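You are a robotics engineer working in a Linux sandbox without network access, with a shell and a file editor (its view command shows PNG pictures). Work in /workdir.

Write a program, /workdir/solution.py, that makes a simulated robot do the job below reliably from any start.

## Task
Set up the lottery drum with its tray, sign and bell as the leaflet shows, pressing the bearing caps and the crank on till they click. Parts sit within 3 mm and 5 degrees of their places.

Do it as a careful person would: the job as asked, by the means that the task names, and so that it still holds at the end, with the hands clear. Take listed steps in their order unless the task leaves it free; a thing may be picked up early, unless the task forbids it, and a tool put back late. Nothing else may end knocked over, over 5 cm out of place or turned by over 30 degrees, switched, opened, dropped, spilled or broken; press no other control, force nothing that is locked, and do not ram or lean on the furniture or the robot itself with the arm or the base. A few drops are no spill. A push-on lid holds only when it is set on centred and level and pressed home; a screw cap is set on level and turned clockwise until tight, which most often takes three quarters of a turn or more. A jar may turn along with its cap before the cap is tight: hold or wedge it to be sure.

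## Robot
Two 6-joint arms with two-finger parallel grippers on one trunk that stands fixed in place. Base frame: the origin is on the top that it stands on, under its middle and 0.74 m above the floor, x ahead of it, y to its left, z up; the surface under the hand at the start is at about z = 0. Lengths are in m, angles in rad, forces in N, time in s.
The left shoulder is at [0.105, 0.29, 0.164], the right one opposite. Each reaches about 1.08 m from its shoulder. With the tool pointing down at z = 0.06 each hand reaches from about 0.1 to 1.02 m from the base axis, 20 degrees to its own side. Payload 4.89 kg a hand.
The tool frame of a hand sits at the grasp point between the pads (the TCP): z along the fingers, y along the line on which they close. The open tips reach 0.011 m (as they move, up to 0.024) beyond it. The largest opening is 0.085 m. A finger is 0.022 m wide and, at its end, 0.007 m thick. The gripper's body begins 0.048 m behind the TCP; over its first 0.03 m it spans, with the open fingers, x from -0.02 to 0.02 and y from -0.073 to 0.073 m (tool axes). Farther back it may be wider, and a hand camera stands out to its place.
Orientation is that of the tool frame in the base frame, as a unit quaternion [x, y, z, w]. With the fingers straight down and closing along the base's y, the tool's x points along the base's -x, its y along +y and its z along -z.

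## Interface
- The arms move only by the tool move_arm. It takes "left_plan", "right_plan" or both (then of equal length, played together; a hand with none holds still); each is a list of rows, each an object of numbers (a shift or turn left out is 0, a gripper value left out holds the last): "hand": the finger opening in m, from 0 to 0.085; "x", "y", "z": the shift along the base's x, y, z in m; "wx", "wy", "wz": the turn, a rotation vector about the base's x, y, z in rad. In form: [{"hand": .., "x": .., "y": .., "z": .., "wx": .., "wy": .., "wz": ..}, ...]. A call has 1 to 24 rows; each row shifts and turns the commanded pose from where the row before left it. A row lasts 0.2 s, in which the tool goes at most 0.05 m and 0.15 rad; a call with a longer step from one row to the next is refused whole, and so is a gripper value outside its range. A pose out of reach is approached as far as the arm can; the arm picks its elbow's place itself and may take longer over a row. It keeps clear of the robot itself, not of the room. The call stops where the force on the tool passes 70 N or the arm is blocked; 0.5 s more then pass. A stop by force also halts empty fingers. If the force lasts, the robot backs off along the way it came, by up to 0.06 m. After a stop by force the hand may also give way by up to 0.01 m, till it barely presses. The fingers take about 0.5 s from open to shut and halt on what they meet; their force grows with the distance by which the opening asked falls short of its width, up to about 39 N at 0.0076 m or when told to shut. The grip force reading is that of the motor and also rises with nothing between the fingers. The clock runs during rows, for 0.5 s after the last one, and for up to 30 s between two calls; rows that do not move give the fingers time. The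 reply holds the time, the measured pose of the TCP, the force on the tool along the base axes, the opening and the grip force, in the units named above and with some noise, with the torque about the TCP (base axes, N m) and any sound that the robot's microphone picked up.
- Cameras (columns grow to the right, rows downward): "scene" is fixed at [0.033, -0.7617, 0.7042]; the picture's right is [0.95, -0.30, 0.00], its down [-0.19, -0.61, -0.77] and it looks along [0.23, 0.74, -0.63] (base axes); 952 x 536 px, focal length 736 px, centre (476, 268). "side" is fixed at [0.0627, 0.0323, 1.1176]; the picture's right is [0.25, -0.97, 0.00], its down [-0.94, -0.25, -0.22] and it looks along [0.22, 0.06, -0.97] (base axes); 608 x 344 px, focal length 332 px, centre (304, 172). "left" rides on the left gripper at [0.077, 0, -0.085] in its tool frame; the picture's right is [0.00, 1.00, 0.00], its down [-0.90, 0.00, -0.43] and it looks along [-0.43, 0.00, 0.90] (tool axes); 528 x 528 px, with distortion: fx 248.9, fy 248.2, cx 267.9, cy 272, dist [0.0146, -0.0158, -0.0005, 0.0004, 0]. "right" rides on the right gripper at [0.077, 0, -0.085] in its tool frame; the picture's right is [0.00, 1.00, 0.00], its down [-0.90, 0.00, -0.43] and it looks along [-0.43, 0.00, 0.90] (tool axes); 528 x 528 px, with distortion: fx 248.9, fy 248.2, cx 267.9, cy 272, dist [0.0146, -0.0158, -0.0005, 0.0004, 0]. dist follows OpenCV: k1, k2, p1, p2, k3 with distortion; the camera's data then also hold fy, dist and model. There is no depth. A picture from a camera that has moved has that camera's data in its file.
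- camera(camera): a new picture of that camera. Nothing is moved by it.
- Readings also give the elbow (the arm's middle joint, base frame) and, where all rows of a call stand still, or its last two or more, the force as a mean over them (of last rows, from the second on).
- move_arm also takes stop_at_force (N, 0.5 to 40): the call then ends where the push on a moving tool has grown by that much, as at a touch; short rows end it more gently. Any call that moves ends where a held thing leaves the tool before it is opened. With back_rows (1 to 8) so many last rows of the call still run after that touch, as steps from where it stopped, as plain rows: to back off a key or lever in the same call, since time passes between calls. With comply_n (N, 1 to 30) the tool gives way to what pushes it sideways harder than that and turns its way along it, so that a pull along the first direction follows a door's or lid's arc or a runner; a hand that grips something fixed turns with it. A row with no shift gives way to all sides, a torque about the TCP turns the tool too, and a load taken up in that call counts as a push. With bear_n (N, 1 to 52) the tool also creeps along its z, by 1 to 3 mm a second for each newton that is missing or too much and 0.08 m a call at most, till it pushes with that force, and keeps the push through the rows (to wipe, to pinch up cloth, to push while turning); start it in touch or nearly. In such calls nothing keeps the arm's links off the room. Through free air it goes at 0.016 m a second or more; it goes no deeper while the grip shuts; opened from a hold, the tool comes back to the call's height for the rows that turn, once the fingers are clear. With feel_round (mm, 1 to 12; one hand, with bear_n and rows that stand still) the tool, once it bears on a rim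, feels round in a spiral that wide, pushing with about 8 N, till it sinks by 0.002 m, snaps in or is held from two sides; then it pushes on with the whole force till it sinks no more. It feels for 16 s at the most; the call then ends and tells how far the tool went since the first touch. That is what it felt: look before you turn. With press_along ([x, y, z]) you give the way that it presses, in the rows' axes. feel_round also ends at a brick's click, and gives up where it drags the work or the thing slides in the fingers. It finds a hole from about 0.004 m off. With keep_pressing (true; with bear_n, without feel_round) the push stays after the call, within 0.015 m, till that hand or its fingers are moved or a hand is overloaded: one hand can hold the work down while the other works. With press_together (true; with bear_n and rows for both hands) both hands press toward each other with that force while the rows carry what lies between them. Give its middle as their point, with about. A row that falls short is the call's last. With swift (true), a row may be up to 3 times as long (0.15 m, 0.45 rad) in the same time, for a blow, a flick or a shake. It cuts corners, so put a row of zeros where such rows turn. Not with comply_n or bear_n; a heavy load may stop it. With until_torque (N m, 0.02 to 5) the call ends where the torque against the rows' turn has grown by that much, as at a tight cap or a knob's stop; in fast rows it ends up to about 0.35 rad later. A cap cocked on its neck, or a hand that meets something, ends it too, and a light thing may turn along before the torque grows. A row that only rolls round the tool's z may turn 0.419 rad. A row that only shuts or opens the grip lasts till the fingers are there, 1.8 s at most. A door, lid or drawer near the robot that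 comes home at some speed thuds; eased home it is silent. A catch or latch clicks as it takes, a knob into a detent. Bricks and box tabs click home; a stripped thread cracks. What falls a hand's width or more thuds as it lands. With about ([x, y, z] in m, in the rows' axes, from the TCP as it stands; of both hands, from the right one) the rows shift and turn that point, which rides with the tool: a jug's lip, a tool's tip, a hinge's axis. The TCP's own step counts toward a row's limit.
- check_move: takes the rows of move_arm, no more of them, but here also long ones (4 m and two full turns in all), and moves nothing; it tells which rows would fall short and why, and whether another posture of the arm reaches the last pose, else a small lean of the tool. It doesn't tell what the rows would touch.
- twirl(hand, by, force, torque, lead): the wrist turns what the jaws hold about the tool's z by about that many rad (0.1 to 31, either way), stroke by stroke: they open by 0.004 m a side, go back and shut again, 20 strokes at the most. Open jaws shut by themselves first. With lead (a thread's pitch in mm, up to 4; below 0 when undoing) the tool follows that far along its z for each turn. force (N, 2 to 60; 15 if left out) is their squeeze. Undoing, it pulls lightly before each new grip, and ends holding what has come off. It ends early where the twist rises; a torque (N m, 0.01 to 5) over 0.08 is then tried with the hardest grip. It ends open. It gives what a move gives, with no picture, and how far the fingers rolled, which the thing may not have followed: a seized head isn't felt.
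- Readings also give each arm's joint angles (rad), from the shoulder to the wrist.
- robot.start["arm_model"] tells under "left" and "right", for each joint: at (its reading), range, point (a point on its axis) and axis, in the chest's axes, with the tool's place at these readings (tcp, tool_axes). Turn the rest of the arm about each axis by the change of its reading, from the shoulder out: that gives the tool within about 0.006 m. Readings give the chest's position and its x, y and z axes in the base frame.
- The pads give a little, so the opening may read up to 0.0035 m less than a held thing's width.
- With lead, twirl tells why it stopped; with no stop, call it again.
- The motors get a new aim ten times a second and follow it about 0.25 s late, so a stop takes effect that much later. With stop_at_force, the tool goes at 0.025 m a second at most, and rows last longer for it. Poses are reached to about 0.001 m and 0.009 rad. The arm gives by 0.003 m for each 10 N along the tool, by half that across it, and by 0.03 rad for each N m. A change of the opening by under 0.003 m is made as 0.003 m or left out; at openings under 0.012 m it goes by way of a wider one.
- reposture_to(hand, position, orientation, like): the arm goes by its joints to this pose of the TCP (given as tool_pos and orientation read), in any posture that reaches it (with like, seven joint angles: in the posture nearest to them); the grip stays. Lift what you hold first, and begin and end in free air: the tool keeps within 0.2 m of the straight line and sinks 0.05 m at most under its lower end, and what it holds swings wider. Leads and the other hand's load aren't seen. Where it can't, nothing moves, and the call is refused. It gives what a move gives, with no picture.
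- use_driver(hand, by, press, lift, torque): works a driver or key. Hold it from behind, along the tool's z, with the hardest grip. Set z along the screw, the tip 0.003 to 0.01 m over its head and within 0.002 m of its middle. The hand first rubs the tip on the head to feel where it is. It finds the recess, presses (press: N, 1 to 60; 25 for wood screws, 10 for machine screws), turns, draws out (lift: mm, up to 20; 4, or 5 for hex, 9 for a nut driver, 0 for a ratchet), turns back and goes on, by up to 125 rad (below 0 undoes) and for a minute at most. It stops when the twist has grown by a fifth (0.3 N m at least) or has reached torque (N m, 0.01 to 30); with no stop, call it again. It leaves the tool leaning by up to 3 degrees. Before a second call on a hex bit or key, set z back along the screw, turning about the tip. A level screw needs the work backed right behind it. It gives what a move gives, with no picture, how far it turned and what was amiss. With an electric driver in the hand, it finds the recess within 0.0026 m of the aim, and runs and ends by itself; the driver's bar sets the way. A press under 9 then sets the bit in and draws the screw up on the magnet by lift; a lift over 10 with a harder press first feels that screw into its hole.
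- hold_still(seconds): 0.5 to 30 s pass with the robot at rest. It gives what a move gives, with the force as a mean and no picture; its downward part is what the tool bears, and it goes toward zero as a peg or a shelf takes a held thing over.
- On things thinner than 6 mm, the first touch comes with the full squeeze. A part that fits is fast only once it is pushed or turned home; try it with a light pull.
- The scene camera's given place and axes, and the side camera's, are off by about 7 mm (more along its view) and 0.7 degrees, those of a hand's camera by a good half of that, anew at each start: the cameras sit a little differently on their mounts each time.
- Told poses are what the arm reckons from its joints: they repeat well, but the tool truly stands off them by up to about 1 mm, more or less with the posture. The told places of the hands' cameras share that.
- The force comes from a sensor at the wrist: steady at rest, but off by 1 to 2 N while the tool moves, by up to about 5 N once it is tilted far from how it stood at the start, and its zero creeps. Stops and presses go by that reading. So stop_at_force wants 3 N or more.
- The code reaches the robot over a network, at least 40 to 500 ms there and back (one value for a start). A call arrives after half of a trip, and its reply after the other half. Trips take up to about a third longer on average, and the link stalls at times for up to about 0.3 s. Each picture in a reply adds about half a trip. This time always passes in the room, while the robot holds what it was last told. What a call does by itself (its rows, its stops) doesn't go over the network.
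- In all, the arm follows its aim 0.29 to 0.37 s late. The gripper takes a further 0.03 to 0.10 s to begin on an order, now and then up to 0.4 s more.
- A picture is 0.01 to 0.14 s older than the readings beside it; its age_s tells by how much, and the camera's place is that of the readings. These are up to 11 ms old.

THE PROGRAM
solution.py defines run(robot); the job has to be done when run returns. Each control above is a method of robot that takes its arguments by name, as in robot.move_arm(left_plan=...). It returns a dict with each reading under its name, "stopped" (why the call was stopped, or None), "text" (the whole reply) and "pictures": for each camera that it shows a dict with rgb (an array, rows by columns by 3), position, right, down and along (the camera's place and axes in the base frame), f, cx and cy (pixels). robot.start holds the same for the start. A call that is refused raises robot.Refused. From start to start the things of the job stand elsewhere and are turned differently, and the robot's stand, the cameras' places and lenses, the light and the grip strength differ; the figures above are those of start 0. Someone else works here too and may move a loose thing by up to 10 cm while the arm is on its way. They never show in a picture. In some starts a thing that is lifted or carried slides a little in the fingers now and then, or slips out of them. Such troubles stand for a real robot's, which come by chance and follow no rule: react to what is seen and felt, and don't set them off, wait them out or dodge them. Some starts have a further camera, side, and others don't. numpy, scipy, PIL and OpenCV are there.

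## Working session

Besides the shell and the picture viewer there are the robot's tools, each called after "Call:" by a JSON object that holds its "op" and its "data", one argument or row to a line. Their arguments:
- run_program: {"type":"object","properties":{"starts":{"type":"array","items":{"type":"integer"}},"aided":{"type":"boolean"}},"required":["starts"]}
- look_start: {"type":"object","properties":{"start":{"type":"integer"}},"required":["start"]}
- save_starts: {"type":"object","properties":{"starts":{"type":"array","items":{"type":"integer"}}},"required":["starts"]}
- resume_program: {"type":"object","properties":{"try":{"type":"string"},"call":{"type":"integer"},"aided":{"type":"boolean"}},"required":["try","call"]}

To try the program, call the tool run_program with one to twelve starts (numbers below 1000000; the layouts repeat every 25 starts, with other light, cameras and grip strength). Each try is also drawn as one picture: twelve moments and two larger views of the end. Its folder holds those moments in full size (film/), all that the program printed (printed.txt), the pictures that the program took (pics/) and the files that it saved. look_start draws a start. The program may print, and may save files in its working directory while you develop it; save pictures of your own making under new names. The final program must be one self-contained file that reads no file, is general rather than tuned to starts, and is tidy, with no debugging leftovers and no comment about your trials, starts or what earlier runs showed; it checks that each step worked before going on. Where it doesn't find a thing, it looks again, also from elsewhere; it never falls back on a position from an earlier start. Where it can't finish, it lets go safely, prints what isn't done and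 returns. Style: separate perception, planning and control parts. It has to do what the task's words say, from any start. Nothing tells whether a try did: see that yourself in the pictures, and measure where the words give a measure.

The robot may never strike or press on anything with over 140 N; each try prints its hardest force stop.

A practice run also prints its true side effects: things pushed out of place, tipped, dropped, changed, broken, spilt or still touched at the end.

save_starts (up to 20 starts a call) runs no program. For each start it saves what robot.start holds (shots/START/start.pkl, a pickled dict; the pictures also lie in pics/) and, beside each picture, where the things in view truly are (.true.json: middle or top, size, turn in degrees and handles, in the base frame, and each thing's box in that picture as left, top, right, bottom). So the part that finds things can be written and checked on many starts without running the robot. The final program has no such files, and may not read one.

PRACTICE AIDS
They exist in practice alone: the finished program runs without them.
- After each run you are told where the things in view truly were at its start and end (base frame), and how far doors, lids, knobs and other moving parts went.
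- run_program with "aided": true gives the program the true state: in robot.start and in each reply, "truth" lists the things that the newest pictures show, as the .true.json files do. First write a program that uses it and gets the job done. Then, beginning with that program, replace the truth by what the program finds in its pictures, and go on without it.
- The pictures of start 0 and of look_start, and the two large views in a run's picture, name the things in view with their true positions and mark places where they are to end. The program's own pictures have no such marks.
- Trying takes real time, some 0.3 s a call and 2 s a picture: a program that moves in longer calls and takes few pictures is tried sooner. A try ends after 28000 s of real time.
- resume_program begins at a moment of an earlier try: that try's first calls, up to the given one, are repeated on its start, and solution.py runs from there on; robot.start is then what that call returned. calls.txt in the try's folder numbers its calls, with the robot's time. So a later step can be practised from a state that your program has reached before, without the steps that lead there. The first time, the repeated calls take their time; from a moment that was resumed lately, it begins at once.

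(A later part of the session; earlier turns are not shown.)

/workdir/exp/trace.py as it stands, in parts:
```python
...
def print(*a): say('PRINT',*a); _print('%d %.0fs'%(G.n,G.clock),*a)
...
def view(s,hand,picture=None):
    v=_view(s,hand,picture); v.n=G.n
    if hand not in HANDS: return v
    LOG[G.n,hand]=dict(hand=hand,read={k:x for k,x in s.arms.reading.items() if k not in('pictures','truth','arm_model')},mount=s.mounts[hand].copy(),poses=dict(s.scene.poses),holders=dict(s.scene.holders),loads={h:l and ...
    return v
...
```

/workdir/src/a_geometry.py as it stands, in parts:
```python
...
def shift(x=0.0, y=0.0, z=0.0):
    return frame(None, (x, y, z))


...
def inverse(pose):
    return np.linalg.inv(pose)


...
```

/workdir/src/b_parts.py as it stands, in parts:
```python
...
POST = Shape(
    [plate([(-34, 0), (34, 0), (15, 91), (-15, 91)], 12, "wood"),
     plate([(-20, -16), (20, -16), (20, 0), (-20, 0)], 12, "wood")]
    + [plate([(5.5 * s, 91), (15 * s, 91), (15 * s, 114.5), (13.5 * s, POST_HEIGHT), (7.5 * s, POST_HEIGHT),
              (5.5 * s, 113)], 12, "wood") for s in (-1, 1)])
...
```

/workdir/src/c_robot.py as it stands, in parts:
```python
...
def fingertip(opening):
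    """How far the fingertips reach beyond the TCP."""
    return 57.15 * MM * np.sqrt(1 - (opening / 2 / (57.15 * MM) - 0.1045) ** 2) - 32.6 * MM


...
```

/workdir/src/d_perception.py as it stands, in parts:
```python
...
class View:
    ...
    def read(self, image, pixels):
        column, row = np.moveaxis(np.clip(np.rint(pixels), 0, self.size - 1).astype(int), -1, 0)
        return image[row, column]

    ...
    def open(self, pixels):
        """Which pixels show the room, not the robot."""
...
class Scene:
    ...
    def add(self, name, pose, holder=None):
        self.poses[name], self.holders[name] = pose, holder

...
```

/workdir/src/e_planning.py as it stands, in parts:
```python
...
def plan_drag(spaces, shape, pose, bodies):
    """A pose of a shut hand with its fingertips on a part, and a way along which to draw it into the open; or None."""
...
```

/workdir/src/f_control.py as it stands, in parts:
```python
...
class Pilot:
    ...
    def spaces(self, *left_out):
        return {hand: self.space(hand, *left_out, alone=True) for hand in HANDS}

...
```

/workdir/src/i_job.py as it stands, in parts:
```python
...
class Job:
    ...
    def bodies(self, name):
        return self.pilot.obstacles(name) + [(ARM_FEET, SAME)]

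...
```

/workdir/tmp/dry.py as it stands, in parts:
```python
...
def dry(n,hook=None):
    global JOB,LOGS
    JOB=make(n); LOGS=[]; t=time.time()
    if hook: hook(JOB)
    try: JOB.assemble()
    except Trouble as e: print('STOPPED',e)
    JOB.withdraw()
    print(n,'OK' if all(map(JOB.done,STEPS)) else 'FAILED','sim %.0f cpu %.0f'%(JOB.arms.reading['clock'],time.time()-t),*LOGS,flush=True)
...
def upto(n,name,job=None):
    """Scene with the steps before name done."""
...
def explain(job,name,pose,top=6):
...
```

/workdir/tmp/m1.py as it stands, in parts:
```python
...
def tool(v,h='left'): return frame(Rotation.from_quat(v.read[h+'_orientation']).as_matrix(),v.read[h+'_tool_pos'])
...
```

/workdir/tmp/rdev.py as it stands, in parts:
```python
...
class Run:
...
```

View /workdir/runs/031_start165/film.png

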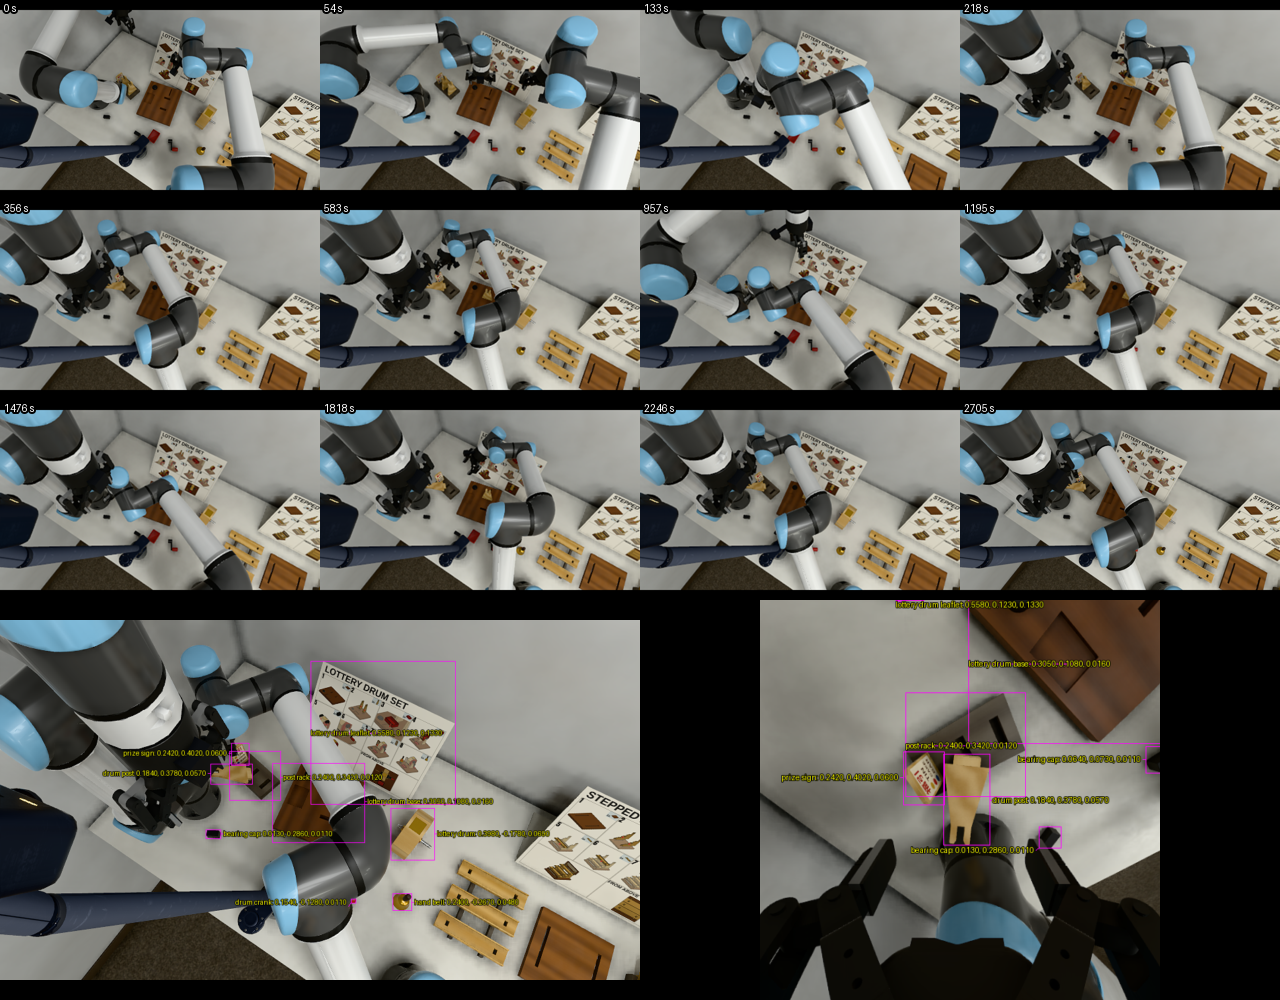

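```bash
cd /workdir && cat tmp/dry.py tmp/rdev.py; cat tmp/t76.py; sed -n 1,200p runs/031_start165/trace.txt | cut -c1-200 | sed -n 95,160p
```

```text
# planning-only dry run: perception replaced by truth
import sys,traceback
exec(open('/workdir/tmp/rdev.py').read()); exec(open('/workdir/tmp/mock.py').read())
ATTEMPTS=2
class Dry(Mock):
    def __init__(s,n):
        super().__init__(n); s.job=None; s.grip=None
    def check_move(s,**k): return {}
    def move_arm(s,left_plan=None,right_plan=None,**kw):
        r=super().move_arm(left_plan,right_plan,**kw); r['stopped']=None; r['heard']='snap' if 'bear_n' in kw else None
        for h in HANDS:
            if s.grip and s.grip[0]==h and r[h+'_width']<s.grip[1]: r[h+'_width']=s.grip[1]
        return r
@functools.lru_cache(None)
def known(): return [make(n).true for n in range(12)]
def synth(seed):
    R=np.random.default_rng(seed); job=make(seed%12); L=job.true['leaflet']; K=known()
    balls=np.vstack([forward(h,job.arms.joints(h))[1][0] for h in HANDS]); rad=np.tile(BALL_RADII,2)
    while True:
        P={'leaflet':L}; B=[(LEAFLET,L),(MAST,SAME),(ARM_FEET,SAME)]
        for k in 'base drum rack crank bell tray'.split()+['cap 1','cap 2']:
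            sh=FULL_RACK if k=='rack' else kind_of(k).shape
            for _ in range(30):
                src=K[R.integers(12)]; p=L@inverse(src['leaflet'])@src[k if k[:3]!='cap' else 'cap %d'%R.integers(1,3)]
                a=R.uniform(-180,180) if k[:3] in('cap','tra') else R.uniform(-12,12)+(90*R.integers(4) if k=='base' and R.uniform()<0.4 else 0)
                p=shift(*R.uniform(-0.025,0.025,2))@turn(a*DEG*Z,place(p,sh.centre))@p; pts=place(p,sh.probes)
                if room_among(pts,B).min()>0.013 and min(room_among(place(q,o.probes),[(sh,p)]).min() for o,q in B)>0.013 and (np.linalg.norm(pts[:,None]-balls,axis=2)-rad).min()>0.01: break
            else: break
            P[k]=p; B.append((sh,p))
        else: break
    job.true=P; return job
def make(n,things=None):
    if n>=100: return synth(n)
    m=Dry(n); job=Job(m); m.job=job; P={}
    D=pickle.load(open(f'/workdir/runs/006_start{n+25}/data.pkl','rb')) if n<12 else m.start; T=[(NAMES[t['name']],)+true_pose(t) for t in D['truth'] if t['name'] in NAMES]
    if n==13: P['leaflet']=[pickle.load(open(sorted(glob.glob('/workdir/runs/030_start13/0*.pkl'))[0],'rb'))['scene']['poses']['leaflet']]
    for k,sh,p in T: P.setdefault(k,[]).append(p)
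    P={k:v[0] for k,v in P.items() if k not in('cap','post','sign')}|{'cap 1':P['cap'][0],'cap 2':P['cap'][1],'_sign':P['sign'][0]}
    if (inverse(P['rack'])@P['_sign'])[1,3]<0: P['rack']=P['rack']@HALF_TURN
    job.true=P; job.n=n; return job
class V:
    def __init__(s,T): s.mount=None; s.tool=T; s.eye=place(T,CAMERA[:3,3])
_pv=Pilot.view; _gs=golden_spots
Pilot.view=lambda s,hand,picture=None: V(s.arms.pose(hand)) if picture is None else _pv(s,hand,picture)
golden_spots=lambda views,area:_gs([v for v in views if isinstance(v,View)],area)
search_leaflet=lambda views:(1,JOB.true['leaflet'])
_wa=walls_around
walls_around=lambda leaflet,views:pickle.load(open("/workdir/tmp/walls.pkl","rb"))[JOB.n] if JOB.n<12 else _wa(JOB.true['leaflet'],[_pv(JOB.pilot,'left',JOB.arms.robot.start['pictures']['left'])])
WALL=0.55
fit=lambda shape,pose,*a,**k:pose
slid_in_hand=lambda shape,g,views:g
between_pads=lambda *a:1
def _find(s,name,views=None,sure=0):
    if name in s.scene.poses:
        pt=place(s.scene.poses[name],kind_of(name).shape.centre); s.look_at(pt*(1,1,0)+0.02*Z,0.28,s.scene.group(name)); return s._enter(name,JOB.true.get('lost '+name,s.scene.poses[name]))
    s._enter(name,JOB.true[name])
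Lookout.find=_find; Lookout.review=lambda s,v:None; Lookout.measure=lambda s,n,v:None; Lookout.shows=lambda s,n,v:1
def _roll(s,span): s.views_of('drum',2); return s.scene.roll_of('drum')
Lookout.drum_roll=_roll
def _pk(s,hand,rel,out): s._line_up(hand,rel,0); return 0
Fitter._peck=_pk
def _po(s,hand,rel,stand): s._line_up(hand,rel,0); return True
Fitter._push_on=_po
_feel=Arms.feel
def feel(s,hand,target,force,step=0.004):
    _feel(s,hand,target,force,step); f=sys._getframe(1).f_code.co_name
    if f=='set_down' and step<0.002: _feel(s,hand,shift(z=0.012)@target,force); return True
    if f=='drag' and step<0.002: _feel(s,hand,shift(z=0.005)@target,force); return True
    if f=='press_cap': _feel(s,hand,shift(z=0.006)@target,force); return True
    return False
Arms.feel=feel
_pick=Fitter.pick
def pick(s,name,carry):
    s.arms.robot.grip=(carry.hand,carry.grasp.width); LOGS.append('%s:%s/%.0f/%.0f-%.0f°/%.1f'%(name,carry.hand[0],carry.grasp.width*1e3,slant(s.scene.poses[name]@carry.grasp.tool)/DEG,slant(carry.target@carry.grasp.tool)/DEG,carry.cost)); _pick(s,name,carry)
Fitter.pick=pick
_dr=Fitter.drag
def dr(s,name,d):
    _dr(s,name,d); LOGS.append('drag%s'%(d.way[:2]*100).round().astype(int)); sc=s.scene; k=kind_of(name); P=sc.poses[name]
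    pts=place(P,k.shape.probes)
    if name!='drum' and room_among(pts,sc.bodies(name)).min()>0.004:
        o=[(P[2,:3]@(r@t)[2,:3],r@t) for r in k.rests for t in k.twins]; r=max(o,key=first)[1]; c=place(P,k.shape.centre)
        a=max(np.arange(72)*5*DEG,key=lambda a:np.trace((turn(a*Z)@r)[:3,:3].T@P[:3,:3])); sc.poses[name]=shift(c[0],c[1],float(sc.floor(c[None])[0]))@turn(a*Z)@r
Fitter.drag=dr
_lg=Fitter._let_go
def lg(s,*a): s.arms.robot.grip=None; _lg(s,*a)
Fitter._let_go=lg
_td=Fitter.turn_drum
def td(s,*a): _td(s,*a); LOGS.append('roll %.0f'%(s.scene.roll_of('drum')/DEG))
Fitter.turn_drum=td
def dry(n,hook=None):
    global JOB,LOGS
    JOB=make(n); LOGS=[]; t=time.time()
    if hook: hook(JOB)
    try: JOB.assemble()
    except Trouble as e: print('STOPPED',e)
    JOB.withdraw()
    print(n,'OK' if all(map(JOB.done,STEPS)) else 'FAILED','sim %.0f cpu %.0f'%(JOB.arms.reading['clock'],time.time()-t),*LOGS,flush=True)
if __name__=='__main__' and len(sys.argv)>1 and sys.argv[0].endswith('dry.py'):
    for n in map(int,sys.argv[1:]): dry(n)
def why(space,joints,opening,load=None):
    import copy
    names={id(k.shape):n for n,k in KINDS.items()}|{id(MAST):'mast',id(NEXT_PLACE):'next'}
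    def part(**k):
        s=copy.copy(space); s.bodies=[]; s.planes=np.array([(0,0,1,9.)]); s.pans=(-9,9); s.shunned=[]; s.other_balls=space.other_balls[:1]; s.other_radii=space.other_radii[:1]
        vars(s).update(k); return s.clearance(joints,opening,load).min()
    own=part(); out={'self':own}
    for i,p in enumerate(space.planes): out['plane%d'%i]=part(planes=p[None])
    for i,b in enumerate(space.bodies): out[names.get(id(b[0]),'gripper')+str(i)]=part(bodies=[b])
    out['pans']=part(pans=space.pans); out['otherarm']=part(other_balls=space.other_balls,other_radii=space.other_radii)
    return {k:round(v*1000) for k,v in out.items() if v<0.03 and (k=='self' or v<own)}
def upto(n,name,job=None):
    """Scene with the steps before name done."""
    global JOB,LOGS
    JOB=job or make(n); LOGS=[]; sc=JOB.scene; sc.add('leaflet',JOB.true['leaflet']); sc.walls=walls_around(None,None)
    for k in 'base rack drum bell tray crank'.split()+['cap 1','cap 2']: JOB.lookout._enter(k,JOB.true[k])
    for k in STEPS:
        if k==name: break
        sc.add(k,sc.seat(k),'drum' if k=='crank' else 'base')
    return JOB
def explain(job,name,pose,top=6):
    kind=kind_of(name); sp=job.pilot.spaces(name)
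    for h in HANDS:
        R=[]
        for g in grasps_of(kind.shape,[*kind.grips,*kind.spares]):
            T=pose@g.tool; e=_effort(sp[h],T,STEEPEST)
            if np.isfinite(e):
                o=release_opening(g); R.append((grasp_room(sp[h],kind.shape,pose,g,o),g,T,o))
        R.sort(key=first,reverse=True); print(' ',h,len(R),'reachable,',sum(r[0]>WORK_MARGIN for r in R),'free; pans',np.round(sp[h].pans,2))
        for room,g,T,o in R[:top]:
            ps=[shift(z=u)@T for u in(0,.015,.04,.07,.1)]; q=reach_all(h,ps); q2=reach_all(h,[backed_off(T,b) for b in(0,.02,.04,.06)])
            print('     room %.0f w%.0f slant %.0f z'%(room*1e3,g.width*1e3,slant(T)/DEG),T[:3,2].round(1),'x',T[:3,0].round(1),None if q is None else why(sp[h],q,g.width),None if q2 is None else why(sp[h],q2,o),'other %.0f'%(1e3*plan_park(h,parks(sp[OTHER[h]]),work_of(h,T),o)[1]))
exec(open('/workdir/tmp/pdev.py').read())
for f in 'e_planning f_control g_lookout h_fitter i_job'.split(): exec(compile(open(f'/workdir/src/{f}.py').read(),f,'exec'))
import os
def rundir(r,s=None): return glob.glob('/workdir/runs/%03d_start%s'%(r,'*' if s is None else s))[0]
class Run:
    def __init__(s,r,st=None):
        s.d=rundir(r,st); s.L=pickle.load(open(s.d+'/views.pkl','rb')); s.files={}
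        for h in HANDS:
            fs=sorted(glob.glob(s.d+'/pics/*_%s.json'%h),key=lambda f:int(os.path.basename(f).split('_')[0])); ks=[k for k in s.L if k[1]==h]
            if len(fs)!=len(ks): fs=fs[-len(ks):]
            s.files.update(zip(ks,fs))
    def key(s,n): return next(k for k in s.L if k[0]==n)
    def view(s,n,mount=None):
        k=s.key(n) if not isinstance(n,tuple) else n; l=s.L[k]; f=s.files[k]; j=json.load(open(f)); j['rgb']=cv2.imread(f[:-5]+'.png')[...,::-1].copy()
        v=mkview(dict(read=l['read'],hand=k[1],pic=j,tag=k),{k[1]:l['mount'] if mount is None else mount}); v.l=l
        v.scene=Scene(); v.scene.poses=dict(l['poses']); v.scene.holders=dict(l['holders'])
        return v
def six(D): return np.r_[D[:3,3]*1000,Rotation.from_matrix(D[:3,:3]).as_rotvec()/DEG].round(1)
exec(open('/workdir/tmp/rdev.py').read())
import sys
np.set_printoptions(precision=3,suppress=True,linewidth=200)
tiles=[]
for a in sys.argv[1:]:
    r,st,*ns=map(int,a.split(':')); R=Run(r,st)
    for n in ns:
        k=min(R.L,key=lambda k:abs(k[0]-n)); im=cv2.imread(R.files[k][:-5]+'.png'); im=cv2.resize(im,(440,440),interpolation=cv2.INTER_AREA)
        cv2.putText(im,'%d %d %s'%(st,*k),(5,20),0,0.6,(0,0,255),2); tiles.append(im)
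tiles+= [tiles[0]*0]*(-len(tiles)%4)
cv2.imwrite('/workdir/tmp/o.png',np.vstack([np.hstack(tiles[i:i+4]) for i in range(0,len(tiles),4)]))
 187  442s    looked at [0.11 0.24 0.02] from [0.1  0.12 0.34]
 187  442s    search post 2 1 0.38[0.21 0.34 0.02] 26deg 0.36[0.21 0.37 0.02] 145deg 0.34[0.2  0.35 0.02] -1deg 0.19[0.24 0.34 0.02] -2deg
 187  442s  _closer post 2 [0.21 0.34 0.02] 26deg
 194  459s     looked at [0.21 0.34 0.07] from [0.2  0.34 0.26]
 198  466s     looked at [0.21 0.34 0.07] from [0.2  0.2  0.23]
 202  472s     looked at [0.21 0.34 0.07] from [0.33 0.27 0.23]
 202  472s     search post 2 3 0.36[0.21 0.36 0.02] 38deg 0.36[0.21 0.36 0.02] 38deg 0.31[0.2  0.38 0.01] -131deg 0.19[0.2  0.35 0.02] 153deg
 202  472s     way up 0.47 -> 0.47
 202  472s    closer 0.81 [0.22 0.36 0.03] -124deg
 202  472s   plan_relay None 1.0s
 202  472s   plan_drag ('right', array([-0.08, -0.14,  0.  ])) 2.7s
 204  497s drag post 2
 210  513s    > {'stop_at_force': 4} stopped: stopped in row 22 (right hand): force [-0.8 -1.6  0. ]
 213  522s find post 2
 220  537s    looked at [0.1  0.24 0.02] from [0.1  0.12 0.34]
 220  537s    search post 2 1 0.44[0.21 0.36 0.02] 39deg 0.40[0.21 0.36 0.02] 78deg 0.34[0.2  0.35 0.02] -1deg 0.33[0.21 0.38 0.02] 158deg
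 220  537s  _closer post 2 [0.21 0.36 0.02] 39deg
 227  555s     looked at [0.21 0.36 0.07] from [0.2  0.36 0.26]
 231  561s     looked at [0.21 0.36 0.07] from [0.19 0.25 0.25]
 235  567s     looked at [0.21 0.36 0.07] from [0.29 0.28 0.25]
 235  567s     search post 2 3 0.44[0.22 0.36 0.03] -127deg 0.24[0.17 0.41 0.03] 34deg 0.19[0.21 0.36 0.04] 45deg 0.16[0.18 0.39 0.03] 60deg
 235  567s     way up 0.46 -> 0.46
 235  567s    closer 0.84 [0.22 0.36 0.03] -124deg
 235  567s   plan_relay None 1.0s
 235  567s   plan_drag ('right', array([-0.08, -0.14,  0.  ])) 2.7s
 237  587s drag post 2
 243  604s    > {'stop_at_force': 4} stopped: stopped in row 22 (right hand): force [-0.3 -1.7 -0.1]
 246  613s find post 2
 253  628s    looked at [0.11 0.24 0.02] from [0.1  0.12 0.34]
 253  628s    search post 2 1 0.56[0.22 0.41 0.01] -144deg 0.45[0.21 0.36 0.02] 145deg 0.39[0.21 0.34 0.02] 24deg 0.34[0.2  0.35 0.02] -1deg
 253  628s  _closer post 2 [0.22 0.41 0.01] -144deg
 260  648s     looked at [0.19 0.45 0.01] from [0.27 0.41 0.28]
 264  654s     looked at [0.19 0.45 0.01] from [0.19 0.23 0.29]
 268  661s     looked at [0.19 0.45 0.01] from [0.2  0.44 0.28]
 268  661s     search post 2 3 0.42[0.2  0.36 0.01] -116deg 0.23[0.21 0.36 0.02] 35deg 0.21[0.21 0.36 0.02] 152deg 0.20[0.21 0.36 0.02] 1deg
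 268  661s     way up 0.46 -> 0.46
 268  661s    closer 0.83 [0.22 0.36 0.03] -124deg
 268  661s   plan_relay None 1.0s
 268  661s   plan_drag ('right', array([-0.08, -0.14,  0.  ])) 2.7s
 270  682s drag post 2
 276  696s    > {'stop_at_force': 4} stopped: stopped in row 21 (right hand): force [ 0.  -1.3  0.2]
 279  706s find post 2
 286  721s    looked at [0.11 0.24 0.02] from [0.1  0.12 0.34]
 286  721s    search post 2 1 0.45[0.21 0.36 0.02] -141deg 0.39[0.2  0.35 0.02] -20deg 0.34[0.21 0.38 0.02] 158deg 0.19[0.24 0.34 0.02] -2deg
 286  721s  _closer post 2 [0.21 0.36 0.02] -141deg
 293  739s     looked at [0.21 0.36 0.07] from [0.2  0.36 0.26]
 297  745s     looked at [0.21 0.36 0.07] from [0.18 0.25 0.25]
 301  752s     looked at [0.21 0.36 0.07] from [0.29 0.28 0.25]
 301  752s     search post 2 3 0.44[0.22 0.36 0.03] -123deg 0.26[0.16 0.41 0.03] 34deg 0.24[0.21 0.36 0.04] 71deg 0.21[0.21 0.36 0.04] 42deg
 301  752s     way up 0.45 -> 0.45
 301  752s    closer 0.84 [0.22 0.36 0.03] -124deg
 301  752s PRINT post 2: no hand can take it to its place.
 301  752s find post 2
 305  770s    looked at [0.18 0.38 0.02] from [0.18 0.39 0.37]
 305  770s    search post 2 1 0.76[0.22 0.36 0.03] -123deg 0.33[0.24 0.34 0.02] -3deg 0.27[0.16 0.4  0.03] 60deg 0.25[0.16 0.38 0.03] 86deg
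 305  770s  _closer post 2 [0.22 0.36 0.03] -123deg
 309  776s     looked at [0.18 0.39 0.03] from [0.17 0.39 0.26]
 313  782s     looked at [0.18 0.39 0.03] from [0.16 0.26 0.25]
 318  793s     looked at [0.18 0.39 0.03] from [0.31 0.31 0.22]
 318  793s     search post 2 3 0.24[0.17 0.4  0.02] -179deg 0.16[0.2  0.38 0.02] 23deg 0.11[0.24 0.34 0.03] -2deg 0.10[0.17 0.4  0.02] 138deg
 318  793s     way up 0.46 -> 0.46
 318  793s    closer 0.83 [0.22 0.36 0.03] -123deg
 318  793s   plan_relay None 1.0s
 318  793s   plan_drag ('right', array([-0.08, -0.14,  0.  ])) 2.7s
 320  819s drag post 2
 326  834s    > {'stop_at_force': 4} stopped: stopped in row 22 (right hand): force [ 0.  -2.   0.3]
```

```bash
cd /workdir && cat src/c_robot.py src/f_control.py
```

```text
# =============================================================================
# The robot: its joints, its links as balls and its gripper as solids
# =============================================================================

HANDS = ("left", "right")
OTHER = {"left": "right", "right": "left"}
MIRROR = {"left": np.array([1.0, -1.0, 1.0, 1.0]), "right": np.ones(4)}
ARM_FOOT = np.array([0.06, -0.42, 0.0])
SHOULDER_HEIGHT, UPPER_ARM, FOREARM, WRIST_LINK, TOOL_LENGTH = 0.164, 0.425, 0.3922, 0.1, 0.242
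UPPER_ARM_SIDE, FOREARM_SIDE, WRIST_SIDE = 0.138, 0.007, 0.134
JOINT_LOW = np.array([-2.85, -1.55, 0.25, -1.05, 0.35, -2.92])
JOINT_HIGH = np.array([2.85, 1.85, 2.78, 4.65, 2.79, 2.92])
WIDEST = 0.085
DOWN = np.diag([-1.0, 1.0, -1.0, 1.0])
CAMERA = shift(0.077, 0, -0.085) @ turn(-25.5 * DEG * Y) @ turn(90 * DEG * Z)

# Balls along the arm: from which joint to which, how many, their radius, and how far the robot keeps off them.
LINKS = ((0, 0, 1, 0.08, 0.012), (0, 1, 4, 0.066, 0.022), (1, 2, 3, 0.066, 0.022), (2, 3, 9, 0.056, 0.024),
         (3, 4, 3, 0.066, 0.042), (4, 5, 10, 0.047, 0.016), (5, 6, 4, 0.05, 0.008), (6, 7, 3, 0.05, 0.008),
         (7, 8, 3, 0.046, 0.008))
LINK_OF_BALL = np.concatenate([[index] * link[2] for index, link in enumerate(LINKS)])
BALL_RADII, BALL_MARGINS = np.array([link[3:] for link in LINKS])[LINK_OF_BALL].T


def mirrored(hand, poses):
    return poses * MIRROR[hand] * MIRROR[hand][:, None]


def forward(hand, joints):
    """The tool's poses and the centres of the arm's balls for rows of joint angles."""
    pan, lift, bend, pitch, yaw, roll = np.atleast_2d(joints).T[:, :, None]
    ahead, aside = np.cos(pan) * X + np.sin(pan) * Y, np.cos(pan) * Y - np.sin(pan) * X

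    def leaning(angle):
        return np.sin(angle) * ahead + np.cos(angle) * Z

    link = leaning(lift + bend + np.pi / 2 - pitch)
    along = np.cos(yaw) * aside + np.sin(yaw) * np.cross(aside, link)
    across = -np.cos(roll) * link - np.sin(roll) * np.cross(along, link)
    chain = np.cumsum(np.broadcast_arrays(
        ARM_FOOT, SHOULDER_HEIGHT * Z, UPPER_ARM_SIDE * aside, UPPER_ARM * leaning(lift),
        (FOREARM_SIDE - UPPER_ARM_SIDE) * aside, FOREARM * leaning(lift + bend),
        (WRIST_SIDE - FOREARM_SIDE) * aside, WRIST_LINK * link, 0.075 * along), axis=0)
    poses = np.tile(np.eye(4), (len(pan), 1, 1))
    poses[:, :3] = np.stack([across, np.cross(along, across), along, chain[7] + TOOL_LENGTH * along], axis=2)
    balls = [chain[a] + share * (chain[b] - chain[a])
             for a, b, count, *_ in LINKS for share in np.linspace(0, 1, count)]
    return mirrored(hand, poses), np.stack(balls, axis=1) * MIRROR[hand][:3]


def joints_for(hand, pose):
    """The elbow-up joint angles for a pose of the tool, or None where it is out of reach."""
    pose = mirrored(hand, pose)
    along = pose[:3, 2]
    wrist = pose[:3, 3] - TOOL_LENGTH * along - ARM_FOOT - SHOULDER_HEIGHT * Z
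    reach = np.hypot(*wrist[:2])
    if reach < WRIST_SIDE + 0.02:
        return None
    pan = np.arctan2(wrist[1], wrist[0]) - np.arcsin(WRIST_SIDE / reach)
    ahead, aside = np.array([np.cos(pan), np.sin(pan), 0]), np.array([-np.sin(pan), np.cos(pan), 0])
    link = unit(np.cross(along, aside))
    out, up = (wrist - WRIST_LINK * link) @ np.c_[ahead, Z]
    cosine = (out ** 2 + up ** 2 - UPPER_ARM ** 2 - FOREARM ** 2) / (2 * UPPER_ARM * FOREARM)
    if abs(cosine) > 1:
        return None
    bend = np.arccos(cosine)
    lift = np.arctan2(out, up) - np.arctan2(FOREARM * np.sin(bend), UPPER_ARM + FOREARM * cosine)
    pitch = 1.8 + wrap(lift + bend + np.pi / 2 - np.arctan2(link @ ahead, link[2]) - 1.8)
    roll = np.arctan2(-np.cross(along, link) @ pose[:3, 0], -link @ pose[:3, 0])
    joints = np.array([pan, lift, bend, pitch, np.arccos(np.clip(along @ aside, -1, 1)), roll])
    return joints if np.all((joints > JOINT_LOW) & (joints < JOINT_HIGH)) else None


def fingertip(opening):
    """How far the fingertips reach beyond the TCP."""
    return 57.15 * MM * np.sqrt(1 - (opening / 2 / (57.15 * MM) - 0.1045) ** 2) - 32.6 * MM


@functools.lru_cache(maxsize=None)
def _gripper(opening):
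    half, tip = opening / 2, fingertip(opening * MM) / MM
    widest = 61 + 12 * opening / 85
    pieces = (([(half, tip), (half + 7, tip), (half + 13, tip - 9), (half + 13, tip - 42), (half, tip - 42)], 11.2),
              ([(half + 2, tip - 38), (half + 14, tip - 38), (half + 31, tip - 44), (half + 31, tip - 58),
                (half + 2, tip - 58)], 16),
              ([(half + 2, tip - 48), (half + 31, tip - 48), (widest, -62), (widest, -92), (12, -92), (8, -75)], 20))
    solids = [Solid(np.array([(x, side * y, z) for y, z in points for x in (-depth, depth)]) * MM)
              for points, depth in pieces for side in (-1, 1)]
    palm = [(i * x, j * y, z) for x, y, z in ((15, 26, -48), (21, 42, -72), (26, 42, -100))
            for i in (-1, 1) for j in (-1, 1)]
    solids += [Solid(np.array(palm) * MM), turned([(-170, 40), (-98, 40)], None, sides=12),
               box((-53, -28), (-18, 18), (-121, -83)), box((35, 99), (-18, 18), (-122, -86))]
    return Shape(solids, spacing=8 * MM)


def gripper(opening):
    return _gripper(int(round(opening / MM)))


MAST = Shape(
    [turned([(0, 52), (52, 52)], None, sides=12), turned([(52, 25), (90, 25)], None, sides=12),
     box((-118, 77), (-42, 42), (86, 107)),
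     Solid(place(shift(0.01, 0, 0.1) @ turn(-16 * DEG * Y), turned([(0, 23), (1000, 23)], None, sides=12).corners))],
    spacing=20 * MM)
ARM_FEET = Shape([turned([(0, 76), (230, 76)], None, centre=ARM_FOOT * MIRROR[hand][:3] / MM, sides=12)
                  for hand in HANDS], spacing=20 * MM)

# =============================================================================
# Control
# =============================================================================

ROW_KEYS = ("x", "y", "z", "wx", "wy", "wz")
MOST_ROWS, LONGEST_ROW, WIDEST_TURN = 24, 0.045, 0.14
GIVE = 0.15 * MM  # for each newton across the tool; along it the arm gives twice as much


class Trouble(Exception):
    """A step has not gone as it should."""


class Misfit(Trouble):
    """A held part will not go into its place, so it may lie askew in the fingers."""


class Arms:
    """Moves the arms and keeps their readings and the poses that they were last told."""

    def __init__(self, robot):
        self.robot = robot
        self.reading = robot.start
        self.aim = {hand: self.pose(hand) for hand in HANDS}
        self.clicks = 0

    def pose(self, hand):
        rotation = Rotation.from_quat(self.reading[hand + "_orientation"]).as_matrix()
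        return frame(rotation, self.reading[hand + "_tool_pos"])

    def joints(self, hand):
        exact = joints_for(hand, self.pose(hand))
        told = np.delete(self.reading[hand + "_joint angles"], 2)
        return exact if exact is not None and np.abs(exact - told).max() < 0.05 else told

    def force(self, hand):
        return np.array(self.reading[hand + "_wrist_force"])

    def opening(self, hand):
        return float(np.clip(self.reading[hand + "_width"], 0, WIDEST))

    def picture(self, hand):
        return self.robot.camera(camera=hand)["pictures"][hand]

    def _rows(self, hand, poses):
        steps = [np.r_[b[:3, 3] - a[:3, 3], rotation_between(a, b)] for a, b in zip([self.aim[hand]] + poses, poses)]
        return [dict(zip(ROW_KEYS, map(float, step))) for step in steps]

    def short_of(self, hand, poses):
        """The first pose on a way that the robot says it would not get to, or None."""
        picked = [poses[k] for k in np.unique(np.linspace(0, len(poses) - 1, MOST_ROWS).astype(int))]
        try:
            answer = self.robot.check_move(**{hand + "_plan": self._rows(hand, picked)})
        except self.robot.Refused:
            return None
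        row = re.search(r"row (\d+)", answer.get(hand + " hand would fall short", ""))
        return picked[int(row.group(1)) - 1] if row else None

    def play(self, plans, opening=None, **options):
        """Takes each hand through its list of poses, a row for each.  Tells why it stopped early, if it did."""
        rows = {hand: self._rows(hand, poses) for hand, poses in plans.items()}
        for hand in rows:
            if opening is not None:
                rows[hand][0]["hand"] = float(opening)
        for start in range(0, max(map(len, rows.values())), MOST_ROWS):
            call = {hand + "_plan": rows[hand][start:start + MOST_ROWS] for hand in rows}
            try:
                self.reading = self.robot.move_arm(**call, **options)
            except self.robot.Refused as refusal:
                self.aim.update({hand: self.pose(hand) for hand in plans})
                raise Trouble(f"a move was refused ({refusal})") from None
            self.clicks += bool(re.search("snap|click", str(self.reading.get("heard"))))
            if self.reading["stopped"]:
                self.aim.update({hand: self.pose(hand) for hand in plans})
                if "left the tool" in self.reading["stopped"]:
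                    raise Trouble("the hand lost its hold")
                return self.reading["stopped"]
        self.aim.update({hand: poses[-1] for hand, poses in plans.items()})
        return None

    def follow(self, hand, poses, rooms, opening=None):
        """Goes along a planned way, the slower the less room there is."""
        picked, last = [], self.aim[hand]
        for index, pose in enumerate(poses):
            if index + 1 < len(poses):
                distance, angle = gap(last, poses[index + 1])
                share = np.clip(rooms[max(0, index - 2):index + 5].min() / FAR, 0.3, 1.0)
                if distance < share * LONGEST_ROW and angle < share * WIDEST_TURN:
                    continue
            picked += rows_to(last, pose, LONGEST_ROW)
            last = pose
        self._arrive(hand, self.play({hand: picked}, opening))

    def straight(self, hand, target, step=0.02, opening=None):
        """Goes straight to a pose through free air."""
        self._arrive(hand, self.play({hand: rows_to(self.aim[hand], target, step)}, opening))

    def _arrive(self, hand, stopped):
        distance, angle = gap(self.aim[hand], self.pose(hand))
        if distance > 1.5 * MM or angle > 0.7 * DEG:
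            self.aim[hand] = self.pose(hand)
        if stopped or distance > 6 * MM or angle > 3 * DEG:
            raise Trouble(f"the {hand} hand did not get there ({stopped or 'it fell short'})")

    def feel(self, hand, target, force, step=0.004):
        """Goes straight toward a pose until it is pushed back with a force.  Tells whether it was."""
        return bool(self.play({hand: rows_to(self.aim[hand], target, step)}, stop_at_force=force))

    def set_fingers(self, hand, opening):
        self.play({hand: [self.aim[hand]] * 2}, opening)

    def rest(self, hand):
        self.play({hand: [self.aim[hand]] * 2})

    def settle(self, hand, target, point=(0, 0, 0)):
        """Nudges the hand until a point that it carries reads where a pose of the tool would have it."""
        for _ in range(3):
            pose = self.pose(hand)
            miss = np.linalg.norm(place(target, point) - place(pose, point))
            if miss < 0.3 * MM and gap(target, pose)[1] < 0.3 * DEG:
                return
            if self.play({hand: [target @ inverse(pose) @ self.aim[hand]] * 2}):
                raise Trouble(f"the {hand} hand was stopped")

    def nudge(self, ways, rows=1):
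        """Shifts hands from wherever the robot is holding them, also against a push."""
        self.play({hand: [shift(*way * (row + 1) / rows) @ self.aim[hand] for row in range(rows)]
                   for hand, way in ways.items()})
        self.aim.update({hand: self.pose(hand) for hand in ways})

    def bear(self, hand, way, force):
        """Pushes along a way with a force."""
        self.play({hand: [self.aim[hand]] * 5}, bear_n=float(force), press_along=list(map(float, way)))
        self.aim[hand] = self.pose(hand)

    def creep(self, hand, step, zero, stand):
        """Shifts a hand by a step and gives way to what pushes it sideways, while the other hand keeps to its stand."""
        way, push = unit(step), self.force(hand) - zero
        lag = stand[:3, 3] - self.pose(OTHER[hand])[:3, 3]
        self.nudge({hand: step + GIVE * (push - way * (push @ way)), OTHER[hand]: way * (lag @ way)})

    def unload(self, zeros):
        """Lets hands give way until their forces read about as they did in free air."""
        for _ in range(4):
            pushes = {hand: self.force(hand) - zero for hand, zero in zeros.items()}
            if max(map(np.linalg.norm, pushes.values())) < 3:
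                return
            alongs = {hand: self.pose(hand)[:3, 2] for hand in zeros}
            self.nudge({hand: GIVE * (push + alongs[hand] * (push @ alongs[hand])) for hand, push in pushes.items()}, 2)


def rows_to(start, end, step):
    distance, angle = gap(start, end)
    count = max(1, int(np.ceil(max(distance / step, angle / min(WIDEST_TURN, 5 * step)))))
    way, spin = end[:3, 3] - start[:3, 3], rotation_between(start, end)
    return [shift(*way * share) @ turn(spin * share, start[:3, 3]) @ start for share in np.arange(1, count + 1) / count]


# A held part: its pose in the tool's frame now and when it was gripped, and where it is meant to go.
Load = namedtuple("Load", "shape pose gripped name grasp target")
CRUISE = 0.21  # hands and loads travel above all parts


class Pilot:
    """Takes the hands and their loads from place to place on planned ways, and takes their pictures."""

    def __init__(self, arms, scene):
        self.arms, self.scene = arms, scene
        self.loads = dict.fromkeys(HANDS)
        self.mounts = {hand: np.eye(4) for hand in HANDS}
        self.shunned = {hand: [] for hand in HANDS}  # postures that the robot has refused
        self.mishaps = {hand: [] for hand in HANDS}  # poses of the tool at which work has gone wrong
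        self.early_pans = {}  # how far each arm may pan until it is known where the tall things stand
        self.leeway = 0.0

    def obstacles(self, *left_out):
        leaflet = self.scene.poses.get("leaflet")
        fixed = [] if leaflet is None else [(NEXT_PLACE, leaflet @ shift(y=-self.leeway)), (NEXT_STAND, leaflet)]
        return self.scene.bodies(*left_out) + fixed + [(MAST, SAME)]

    def space(self, hand, *left_out, alone=False, beside=None):
        """A hand's space without some things, with the other arm as it stands, in another posture, or away."""
        arms, other = self.arms, OTHER[hand]
        posture = arms.joints(other) if beside is None else beside
        arm = (None, WIDEST, None) if alone else (posture, arms.opening(other), self.loads[other])
        pans = free_pans(hand, arms.joints(hand)[0], self.obstacles())
        pans = np.clip(pans, *self.early_pans.get(hand, pans))
        return Space(hand, self.scene.walls, self.obstacles(*left_out), *arm, pans,
                     self.shunned[hand], self.mishaps[hand])

    def spaces(self, *left_out):
        return {hand: self.space(hand, *left_out, alone=True) for hand in HANDS}

    def view(self, camera, picture=None):
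        bodies = [(MAST, SAME)] + [(gripper(self.arms.opening(hand)), self.arms.pose(hand)) for hand in HANDS]
        balls = np.vstack([forward(hand, self.arms.joints(hand))[1][0] for hand in HANDS]), np.tile(BALL_RADII, 2)
        tool, mount = (self.arms.pose(camera), self.mounts[camera]) if camera in HANDS else (None, SAME)
        return View(picture or self.arms.picture(camera), tool, mount, bodies, balls, self.carried())

    def carried(self):
        return [(load.shape, self.arms.pose(hand) @ load.pose) for hand, load in self.loads.items() if load]

    def cruise(self, hand):
        """The height of the tool at which what hangs under it passes over everything."""
        load = self.loads[hand]
        if "leaflet" not in self.scene.poses:
            return 0.42
        return CRUISE + (place(load.pose, load.shape.corners)[:, 2].max() if load else 0.02)

    def route(self, hand, joints, opening, beside=None):
        space = self.space(hand, beside=beside)
        return plan_route(space, self.arms.joints(hand), joints, opening, self.loads[hand], self.cruise(hand))

    def go_over(self, hand, goal, opening=None):
        """Takes a hand to a pose or to joint angles; where these are low, only as far as the top of the way down."""
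        joints = goal if np.ndim(goal) == 1 else joints_for(hand, goal)
        width = max(self.arms.opening(hand), opening or 0)
        if opening is not None and self.space(hand).clearance(self.arms.joints(hand), width) > TRAVEL_MARGIN:
            width = opening
        for _ in range(4 if joints is not None else 0):
            route = self.route(hand, joints, width)
            if route is None:
                break
            poses, rooms = route
            barred = self.arms.short_of(hand, poses)
            if barred is None:
                aside = np.linalg.norm(poses[:, :2, 3] - poses[-1, :2, 3], axis=1) > 0.1 * MM
                heights = poses[:, 2, 3]
                sinking = np.append(np.diff(heights) < 0, True) & ~aside & (heights < self.cruise(hand) + 5 * MM)
                top = min(np.flatnonzero(~sinking).max(initial=-1) + 2, len(poses))
                roomy = np.argmax(rooms[:top] > 8 * MM) if width > self.arms.opening(hand) + MM else 0
                if roomy:
                    self.arms.follow(hand, poses[:roomy + 1], rooms[:roomy + 1])
                return self.arms.follow(hand, poses[roomy:top], rooms[roomy:top], opening)
            self.shun(hand, barred)
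        raise Trouble(f"there is no free way for the {hand} hand")

    def come_down(self, hand, goal):
        """Lowers a hand to a pose under it, ready to stop at a touch."""
        if gap(self.arms.aim[hand], goal)[0] < MM:
            return
        start = self.arms.aim[hand]
        if self.space(hand).room_along(between(start, goal), self.arms.opening(hand), self.loads[hand]) < -MM:
            raise Trouble(f"the way down is not free for the {hand} hand")
        if self.arms.feel(hand, goal, 8, 0.005):
            self.arms.straight(hand, start, 0.01)
            raise Trouble(f"the {hand} hand was stopped on its way down")

    def go(self, hand, goal, opening=None):
        self.go_over(hand, goal, opening)
        if np.ndim(goal) == 2:
            self.come_down(hand, goal)

    def shun(self, hand, pose):
        joints = joints_for(hand, pose)
        if joints is not None:
            self.shunned[hand].append(joints)

    def park(self, hand, work=()):
        """Takes an arm to where it leaves the other room, also for going to some postures.  Tells whether it did."""
        arms, other, now = self.arms, OTHER[hand], self.arms.joints(hand)
        options, work = parks(self.space(hand)), np.vstack([arms.joints(other), *work])
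        options = sorted(options, key=lambda option: np.abs(option - now) @ JOINT_LEVERS + max(option[0] - 0.45, 0))
        options = [now] * bool(arms.pose(hand)[2, 3] > 0.4) + options
        for postures in [np.vstack([work, sweep(work[0], work[-1])])] + [work] * 3:
            posture, room = plan_park(other, options, postures, WIDEST)
            if room < (-0.01 if postures is work else TRAVEL_MARGIN):
                continue
            options = [option for option in options if option is not posture]
            if self.route(other, work[-1], 0.0, posture) is not None:
                with contextlib.suppress(Trouble):
                    if posture is not now:
                        self.go(hand, posture)
                    return room > 4 * MM
        return False

    def make_way(self, hand, *tools):
        """Parks the other arm so that this hand can get to some poses; this one goes first if it is in the way."""
        other, space = OTHER[hand], self.space(hand, alone=True)
        work = sorted(work_of(hand, *tools), key=lambda joints: space.clearance(joints, 0.0, self.loads[hand])[0])
        if not self.park(other, work) and work:
            wanted, _ = plan_park(hand, parks(self.space(other, alone=True)), work, WIDEST)
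            self.park(hand, [] if wanted is None else [wanted])
            self.park(other, work)

    @contextlib.contextmanager
    def working_at(self, hand, tool):
        """Makes way for work at a pose, and keeps the pose in mind if the work goes wrong."""
        try:
            yield self.make_way(hand, tool)
        except Trouble:
            self.mishaps[hand].append(tool)
            raise

    def go_to_best(self, hands, poses, costs, opening=None, margin=0.6 * TRAVEL_MARGIN):
        """Takes one of some hands to the best of some poses that it can get to.  Gives that hand and pose."""
        spaces, widths = self.spaces(), {hand: max(self.arms.opening(hand), opening or 0) for hand in hands}
        options = [(cost + 0.3 * (self.arms.pose(hand)[2, 3] > 0.4), hand, pose) for hand in hands for cost, pose in
                   rank_poses(spaces[hand], poses, costs, self.arms.joints(hand), widths[hand],
                              self.loads[hand], margin)]
        free = ((hand, pose) for _, hand, pose in sorted(options, key=first)
                if room_left(spaces, hand, work_of(hand, pose), widths[hand]) > margin)
        for hand, pose in itertools.islice(free, 4):
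            with contextlib.suppress(Trouble):
                self.make_way(hand, pose)
                self.go(hand, pose, opening)
                return hand, pose
        raise Trouble("no hand can get there")
```

```bash
cd /workdir && cat > tmp/t90.py <<'EOF'
exec(open('/workdir/tmp/dry.py').read())
np.set_printoptions(precision=3,suppress=True,linewidth=220)
R=Run(31,165); v=R.view(235); print(sorted(R.L)[:60])
k=[k for k in sorted(R.L) if k[0]>236][0]; v=R.view(k[0])
job=upto(15,'post 2')
for n,p in v.scene.poses.items(): job.scene.add(n,p,v.scene.holders[n])
P=v.scene.poses['post 2']; print(P)
pickle.dump((v.scene.poses,v.scene.holders),open('tmp/s165.pkl','wb'))
explain(job,'post 2',P,8)
d=plan_drag(job.pilot.spaces('post 2'),POST,P,job.bodies('post 2')); print(d, inverse(P)@d.tool@shift(z=fingertip(0)))
EOF
python tmp/t90.py; sed -n 200,215p runs/031_start165/calls.txt | cut -c1-250; python tmp/t76.py 31:165:120:124:205:208:202:235:238:241
```

```text
[(0, 'left'), (0, 'right'), (2, 'left'), (3, 'right'), (6, 'right'), (9, 'right'), (14, 'right'), (19, 'right'), (22, 'right'), (25, 'right'), (32, 'left'), (35, 'left'), (38, 'left'), (42, 'left'), (46, 'left'), (51, 'left'), (55, 'left'), (64, 'right'), (73, 'right'), (76, 'right'), (79, 'right'), (82, 'right'), (84, 'right'), (90, 'right'), (96, 'right'), (99, 'right'), (108, 'right'), (113, 'right'), (115, 'right'), (121, 'right'), (130, 'right'), (134, 'right'), (138, 'right'), (142, 'right'), (147, 'right'), (149, 'right'), (156, 'right'), (160, 'right'), (164, 'right'), (169, 'right'), (174, 'right'), (176, 'right'), (187, 'right'), (194, 'right'), (198, 'right'), (202, 'right'), (207, 'right'), (209, 'right'), (220, 'right'), (227, 'right'), (231, 'right'), (235, 'right'), (240, 'right'), (242, 'right'),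 (253, 'right'), (260, 'right'), (264, 'right'), (268, 'right'), (273, 'right'), (275, 'right')]
[[-0.558  0.374 -0.741  0.222]
 [-0.83  -0.262  0.492  0.357]
 [-0.01   0.889  0.457  0.034]
 [ 0.     0.     0.     1.   ]]
  left 75 reachable, 0 free; pans [-0.98  3.14]
     room -3 w30 slant 72 z [-0.8  0.5 -0.3] x [-0.3  0.2  1. ] {'self': -4} {'self': -2, 'sign3': -3} other -3
     room -3 w30 slant 57 z [-0.7  0.5 -0.5] x [ 0.5 -0.3 -0.8] {'self': -5} {'self': -2, 'sign3': -3} other -5
     room -3 w30 slant 57 z [-0.7  0.5 -0.5] x [-0.5  0.3  0.8] {'self': -5} {'self': -2, 'sign3': -3} other -5
     room -4 w30 slant 57 z [-0.7  0.5 -0.5] x [ 0.5 -0.3 -0.8] {'self': -7} {'self': -4} other -7
     room -4 w30 slant 57 z [-0.7  0.5 -0.5] x [-0.5  0.3  0.8] {'self': -7} {'self': -4} other -7
     room -6 w30 slant 42 z [-0.6  0.4 -0.7] x [ 0.6 -0.4 -0.7] {'self': -11} {'self': -6} other -15
     room -6 w30 slant 42 z [-0.6  0.4 -0.7] x [-0.6  0.4  0.7] {'self': -11} {'self': -6} other -15
     room -7 w30 slant 42 z [-0.6  0.4 -0.7] x [ 0.6 -0.4 -0.7] {'self': -12} {'self': -7} other -16
  right 136 reachable, 0 free; pans [-3.14  3.14]
     room -3 w30 slant 57 z [-0.7  0.5 -0.5] x [ 0.5 -0.3 -0.8] {'self': 27, 'post2': 14, 'sign3': -3, 'otherarm': -5} {'self': 27, 'post2': 14, 'sign3': -3, 'otherarm': -2} other -3
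     room -3 w30 slant 57 z [-0.7  0.5 -0.5] x [-0.5  0.3  0.8] {'self': 27, 'post2': 14, 'sign3': -3, 'otherarm': -5} {'self': 27, 'post2': 14, 'sign3': -3, 'otherarm': -2} other -3
     room -4 w30 slant 57 z [-0.7  0.5 -0.5] x [ 0.5 -0.3 -0.8] {'self': 24, 'post2': 12, 'sign3': -2, 'otherarm': -7} {'self': 24, 'post2': 12, 'sign3': -3, 'otherarm': -4} other -9
     room -4 w30 slant 57 z [-0.7  0.5 -0.5] x [-0.5  0.3  0.8] {'self': 24, 'post2': 12, 'sign3': -1, 'otherarm': -7} {'self': 24, 'post2': 12, 'sign3': -3, 'otherarm': -4} other -9
     room -5 w30 slant 42 z [-0.6  0.4 -0.7] x [ 0.6 -0.4 -0.7] {'self': 28, 'sign3': 4, 'otherarm': -8} {'self': 28, 'sign3': 4, 'otherarm': -5} other -7
     room -5 w30 slant 42 z [-0.6  0.4 -0.7] x [-0.6  0.4  0.7] {'self': 28, 'sign3': 6, 'otherarm': -8} {'self': 28, 'sign3': 3, 'otherarm': -5} other -7
     room -7 w30 slant 42 z [-0.6  0.4 -0.7] x [ 0.6 -0.4 -0.7] {'self': 25, 'sign3': 4, 'otherarm': -9} {'self': 25, 'sign3': 5, 'otherarm': -7} other -8
     room -7 w30 slant 42 z [-0.6  0.4 -0.7] x [-0.6  0.4  0.7] {'self': 25, 'sign3': 6, 'otherarm': -9} {'self': 25, 'sign3': 4, 'otherarm': -7} other -8
Drag(hand='right', tool=array([[-0.5  , -0.814, -0.296,  0.187],
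       [-0.866,  0.47 ,  0.171,  0.373],
       [ 0.   ,  0.342, -0.94 ,  0.086],
       [ 0.   ,  0.   ,  0.   ,  1.   ]]), way=array([-0.08 , -0.139,  0.   ])) [[ 0.998  0.061  0.032  0.007]
 [ 0.04  -0.124 -0.992  0.005]
 [-0.056  0.99  -0.126  0.054]
 [ 0.     0.     0.     1.   ]]
200 468.8 s move_arm
201 472.1 s move_arm
202 472.2 s camera
203 492.6 s check_move
204 497.0 s move_arm
205 497.5 s check_move
206 501.6 s move_arm
207 501.7 s camera
208 507.4 s move_arm
209 507.6 s camera
210 512.6 s move_arm
211 518.1 s move_arm
212 520.7 s move_arm
213 522.5 s move_arm
214 523.9 s check_move
215 527.9 s move_arm
```

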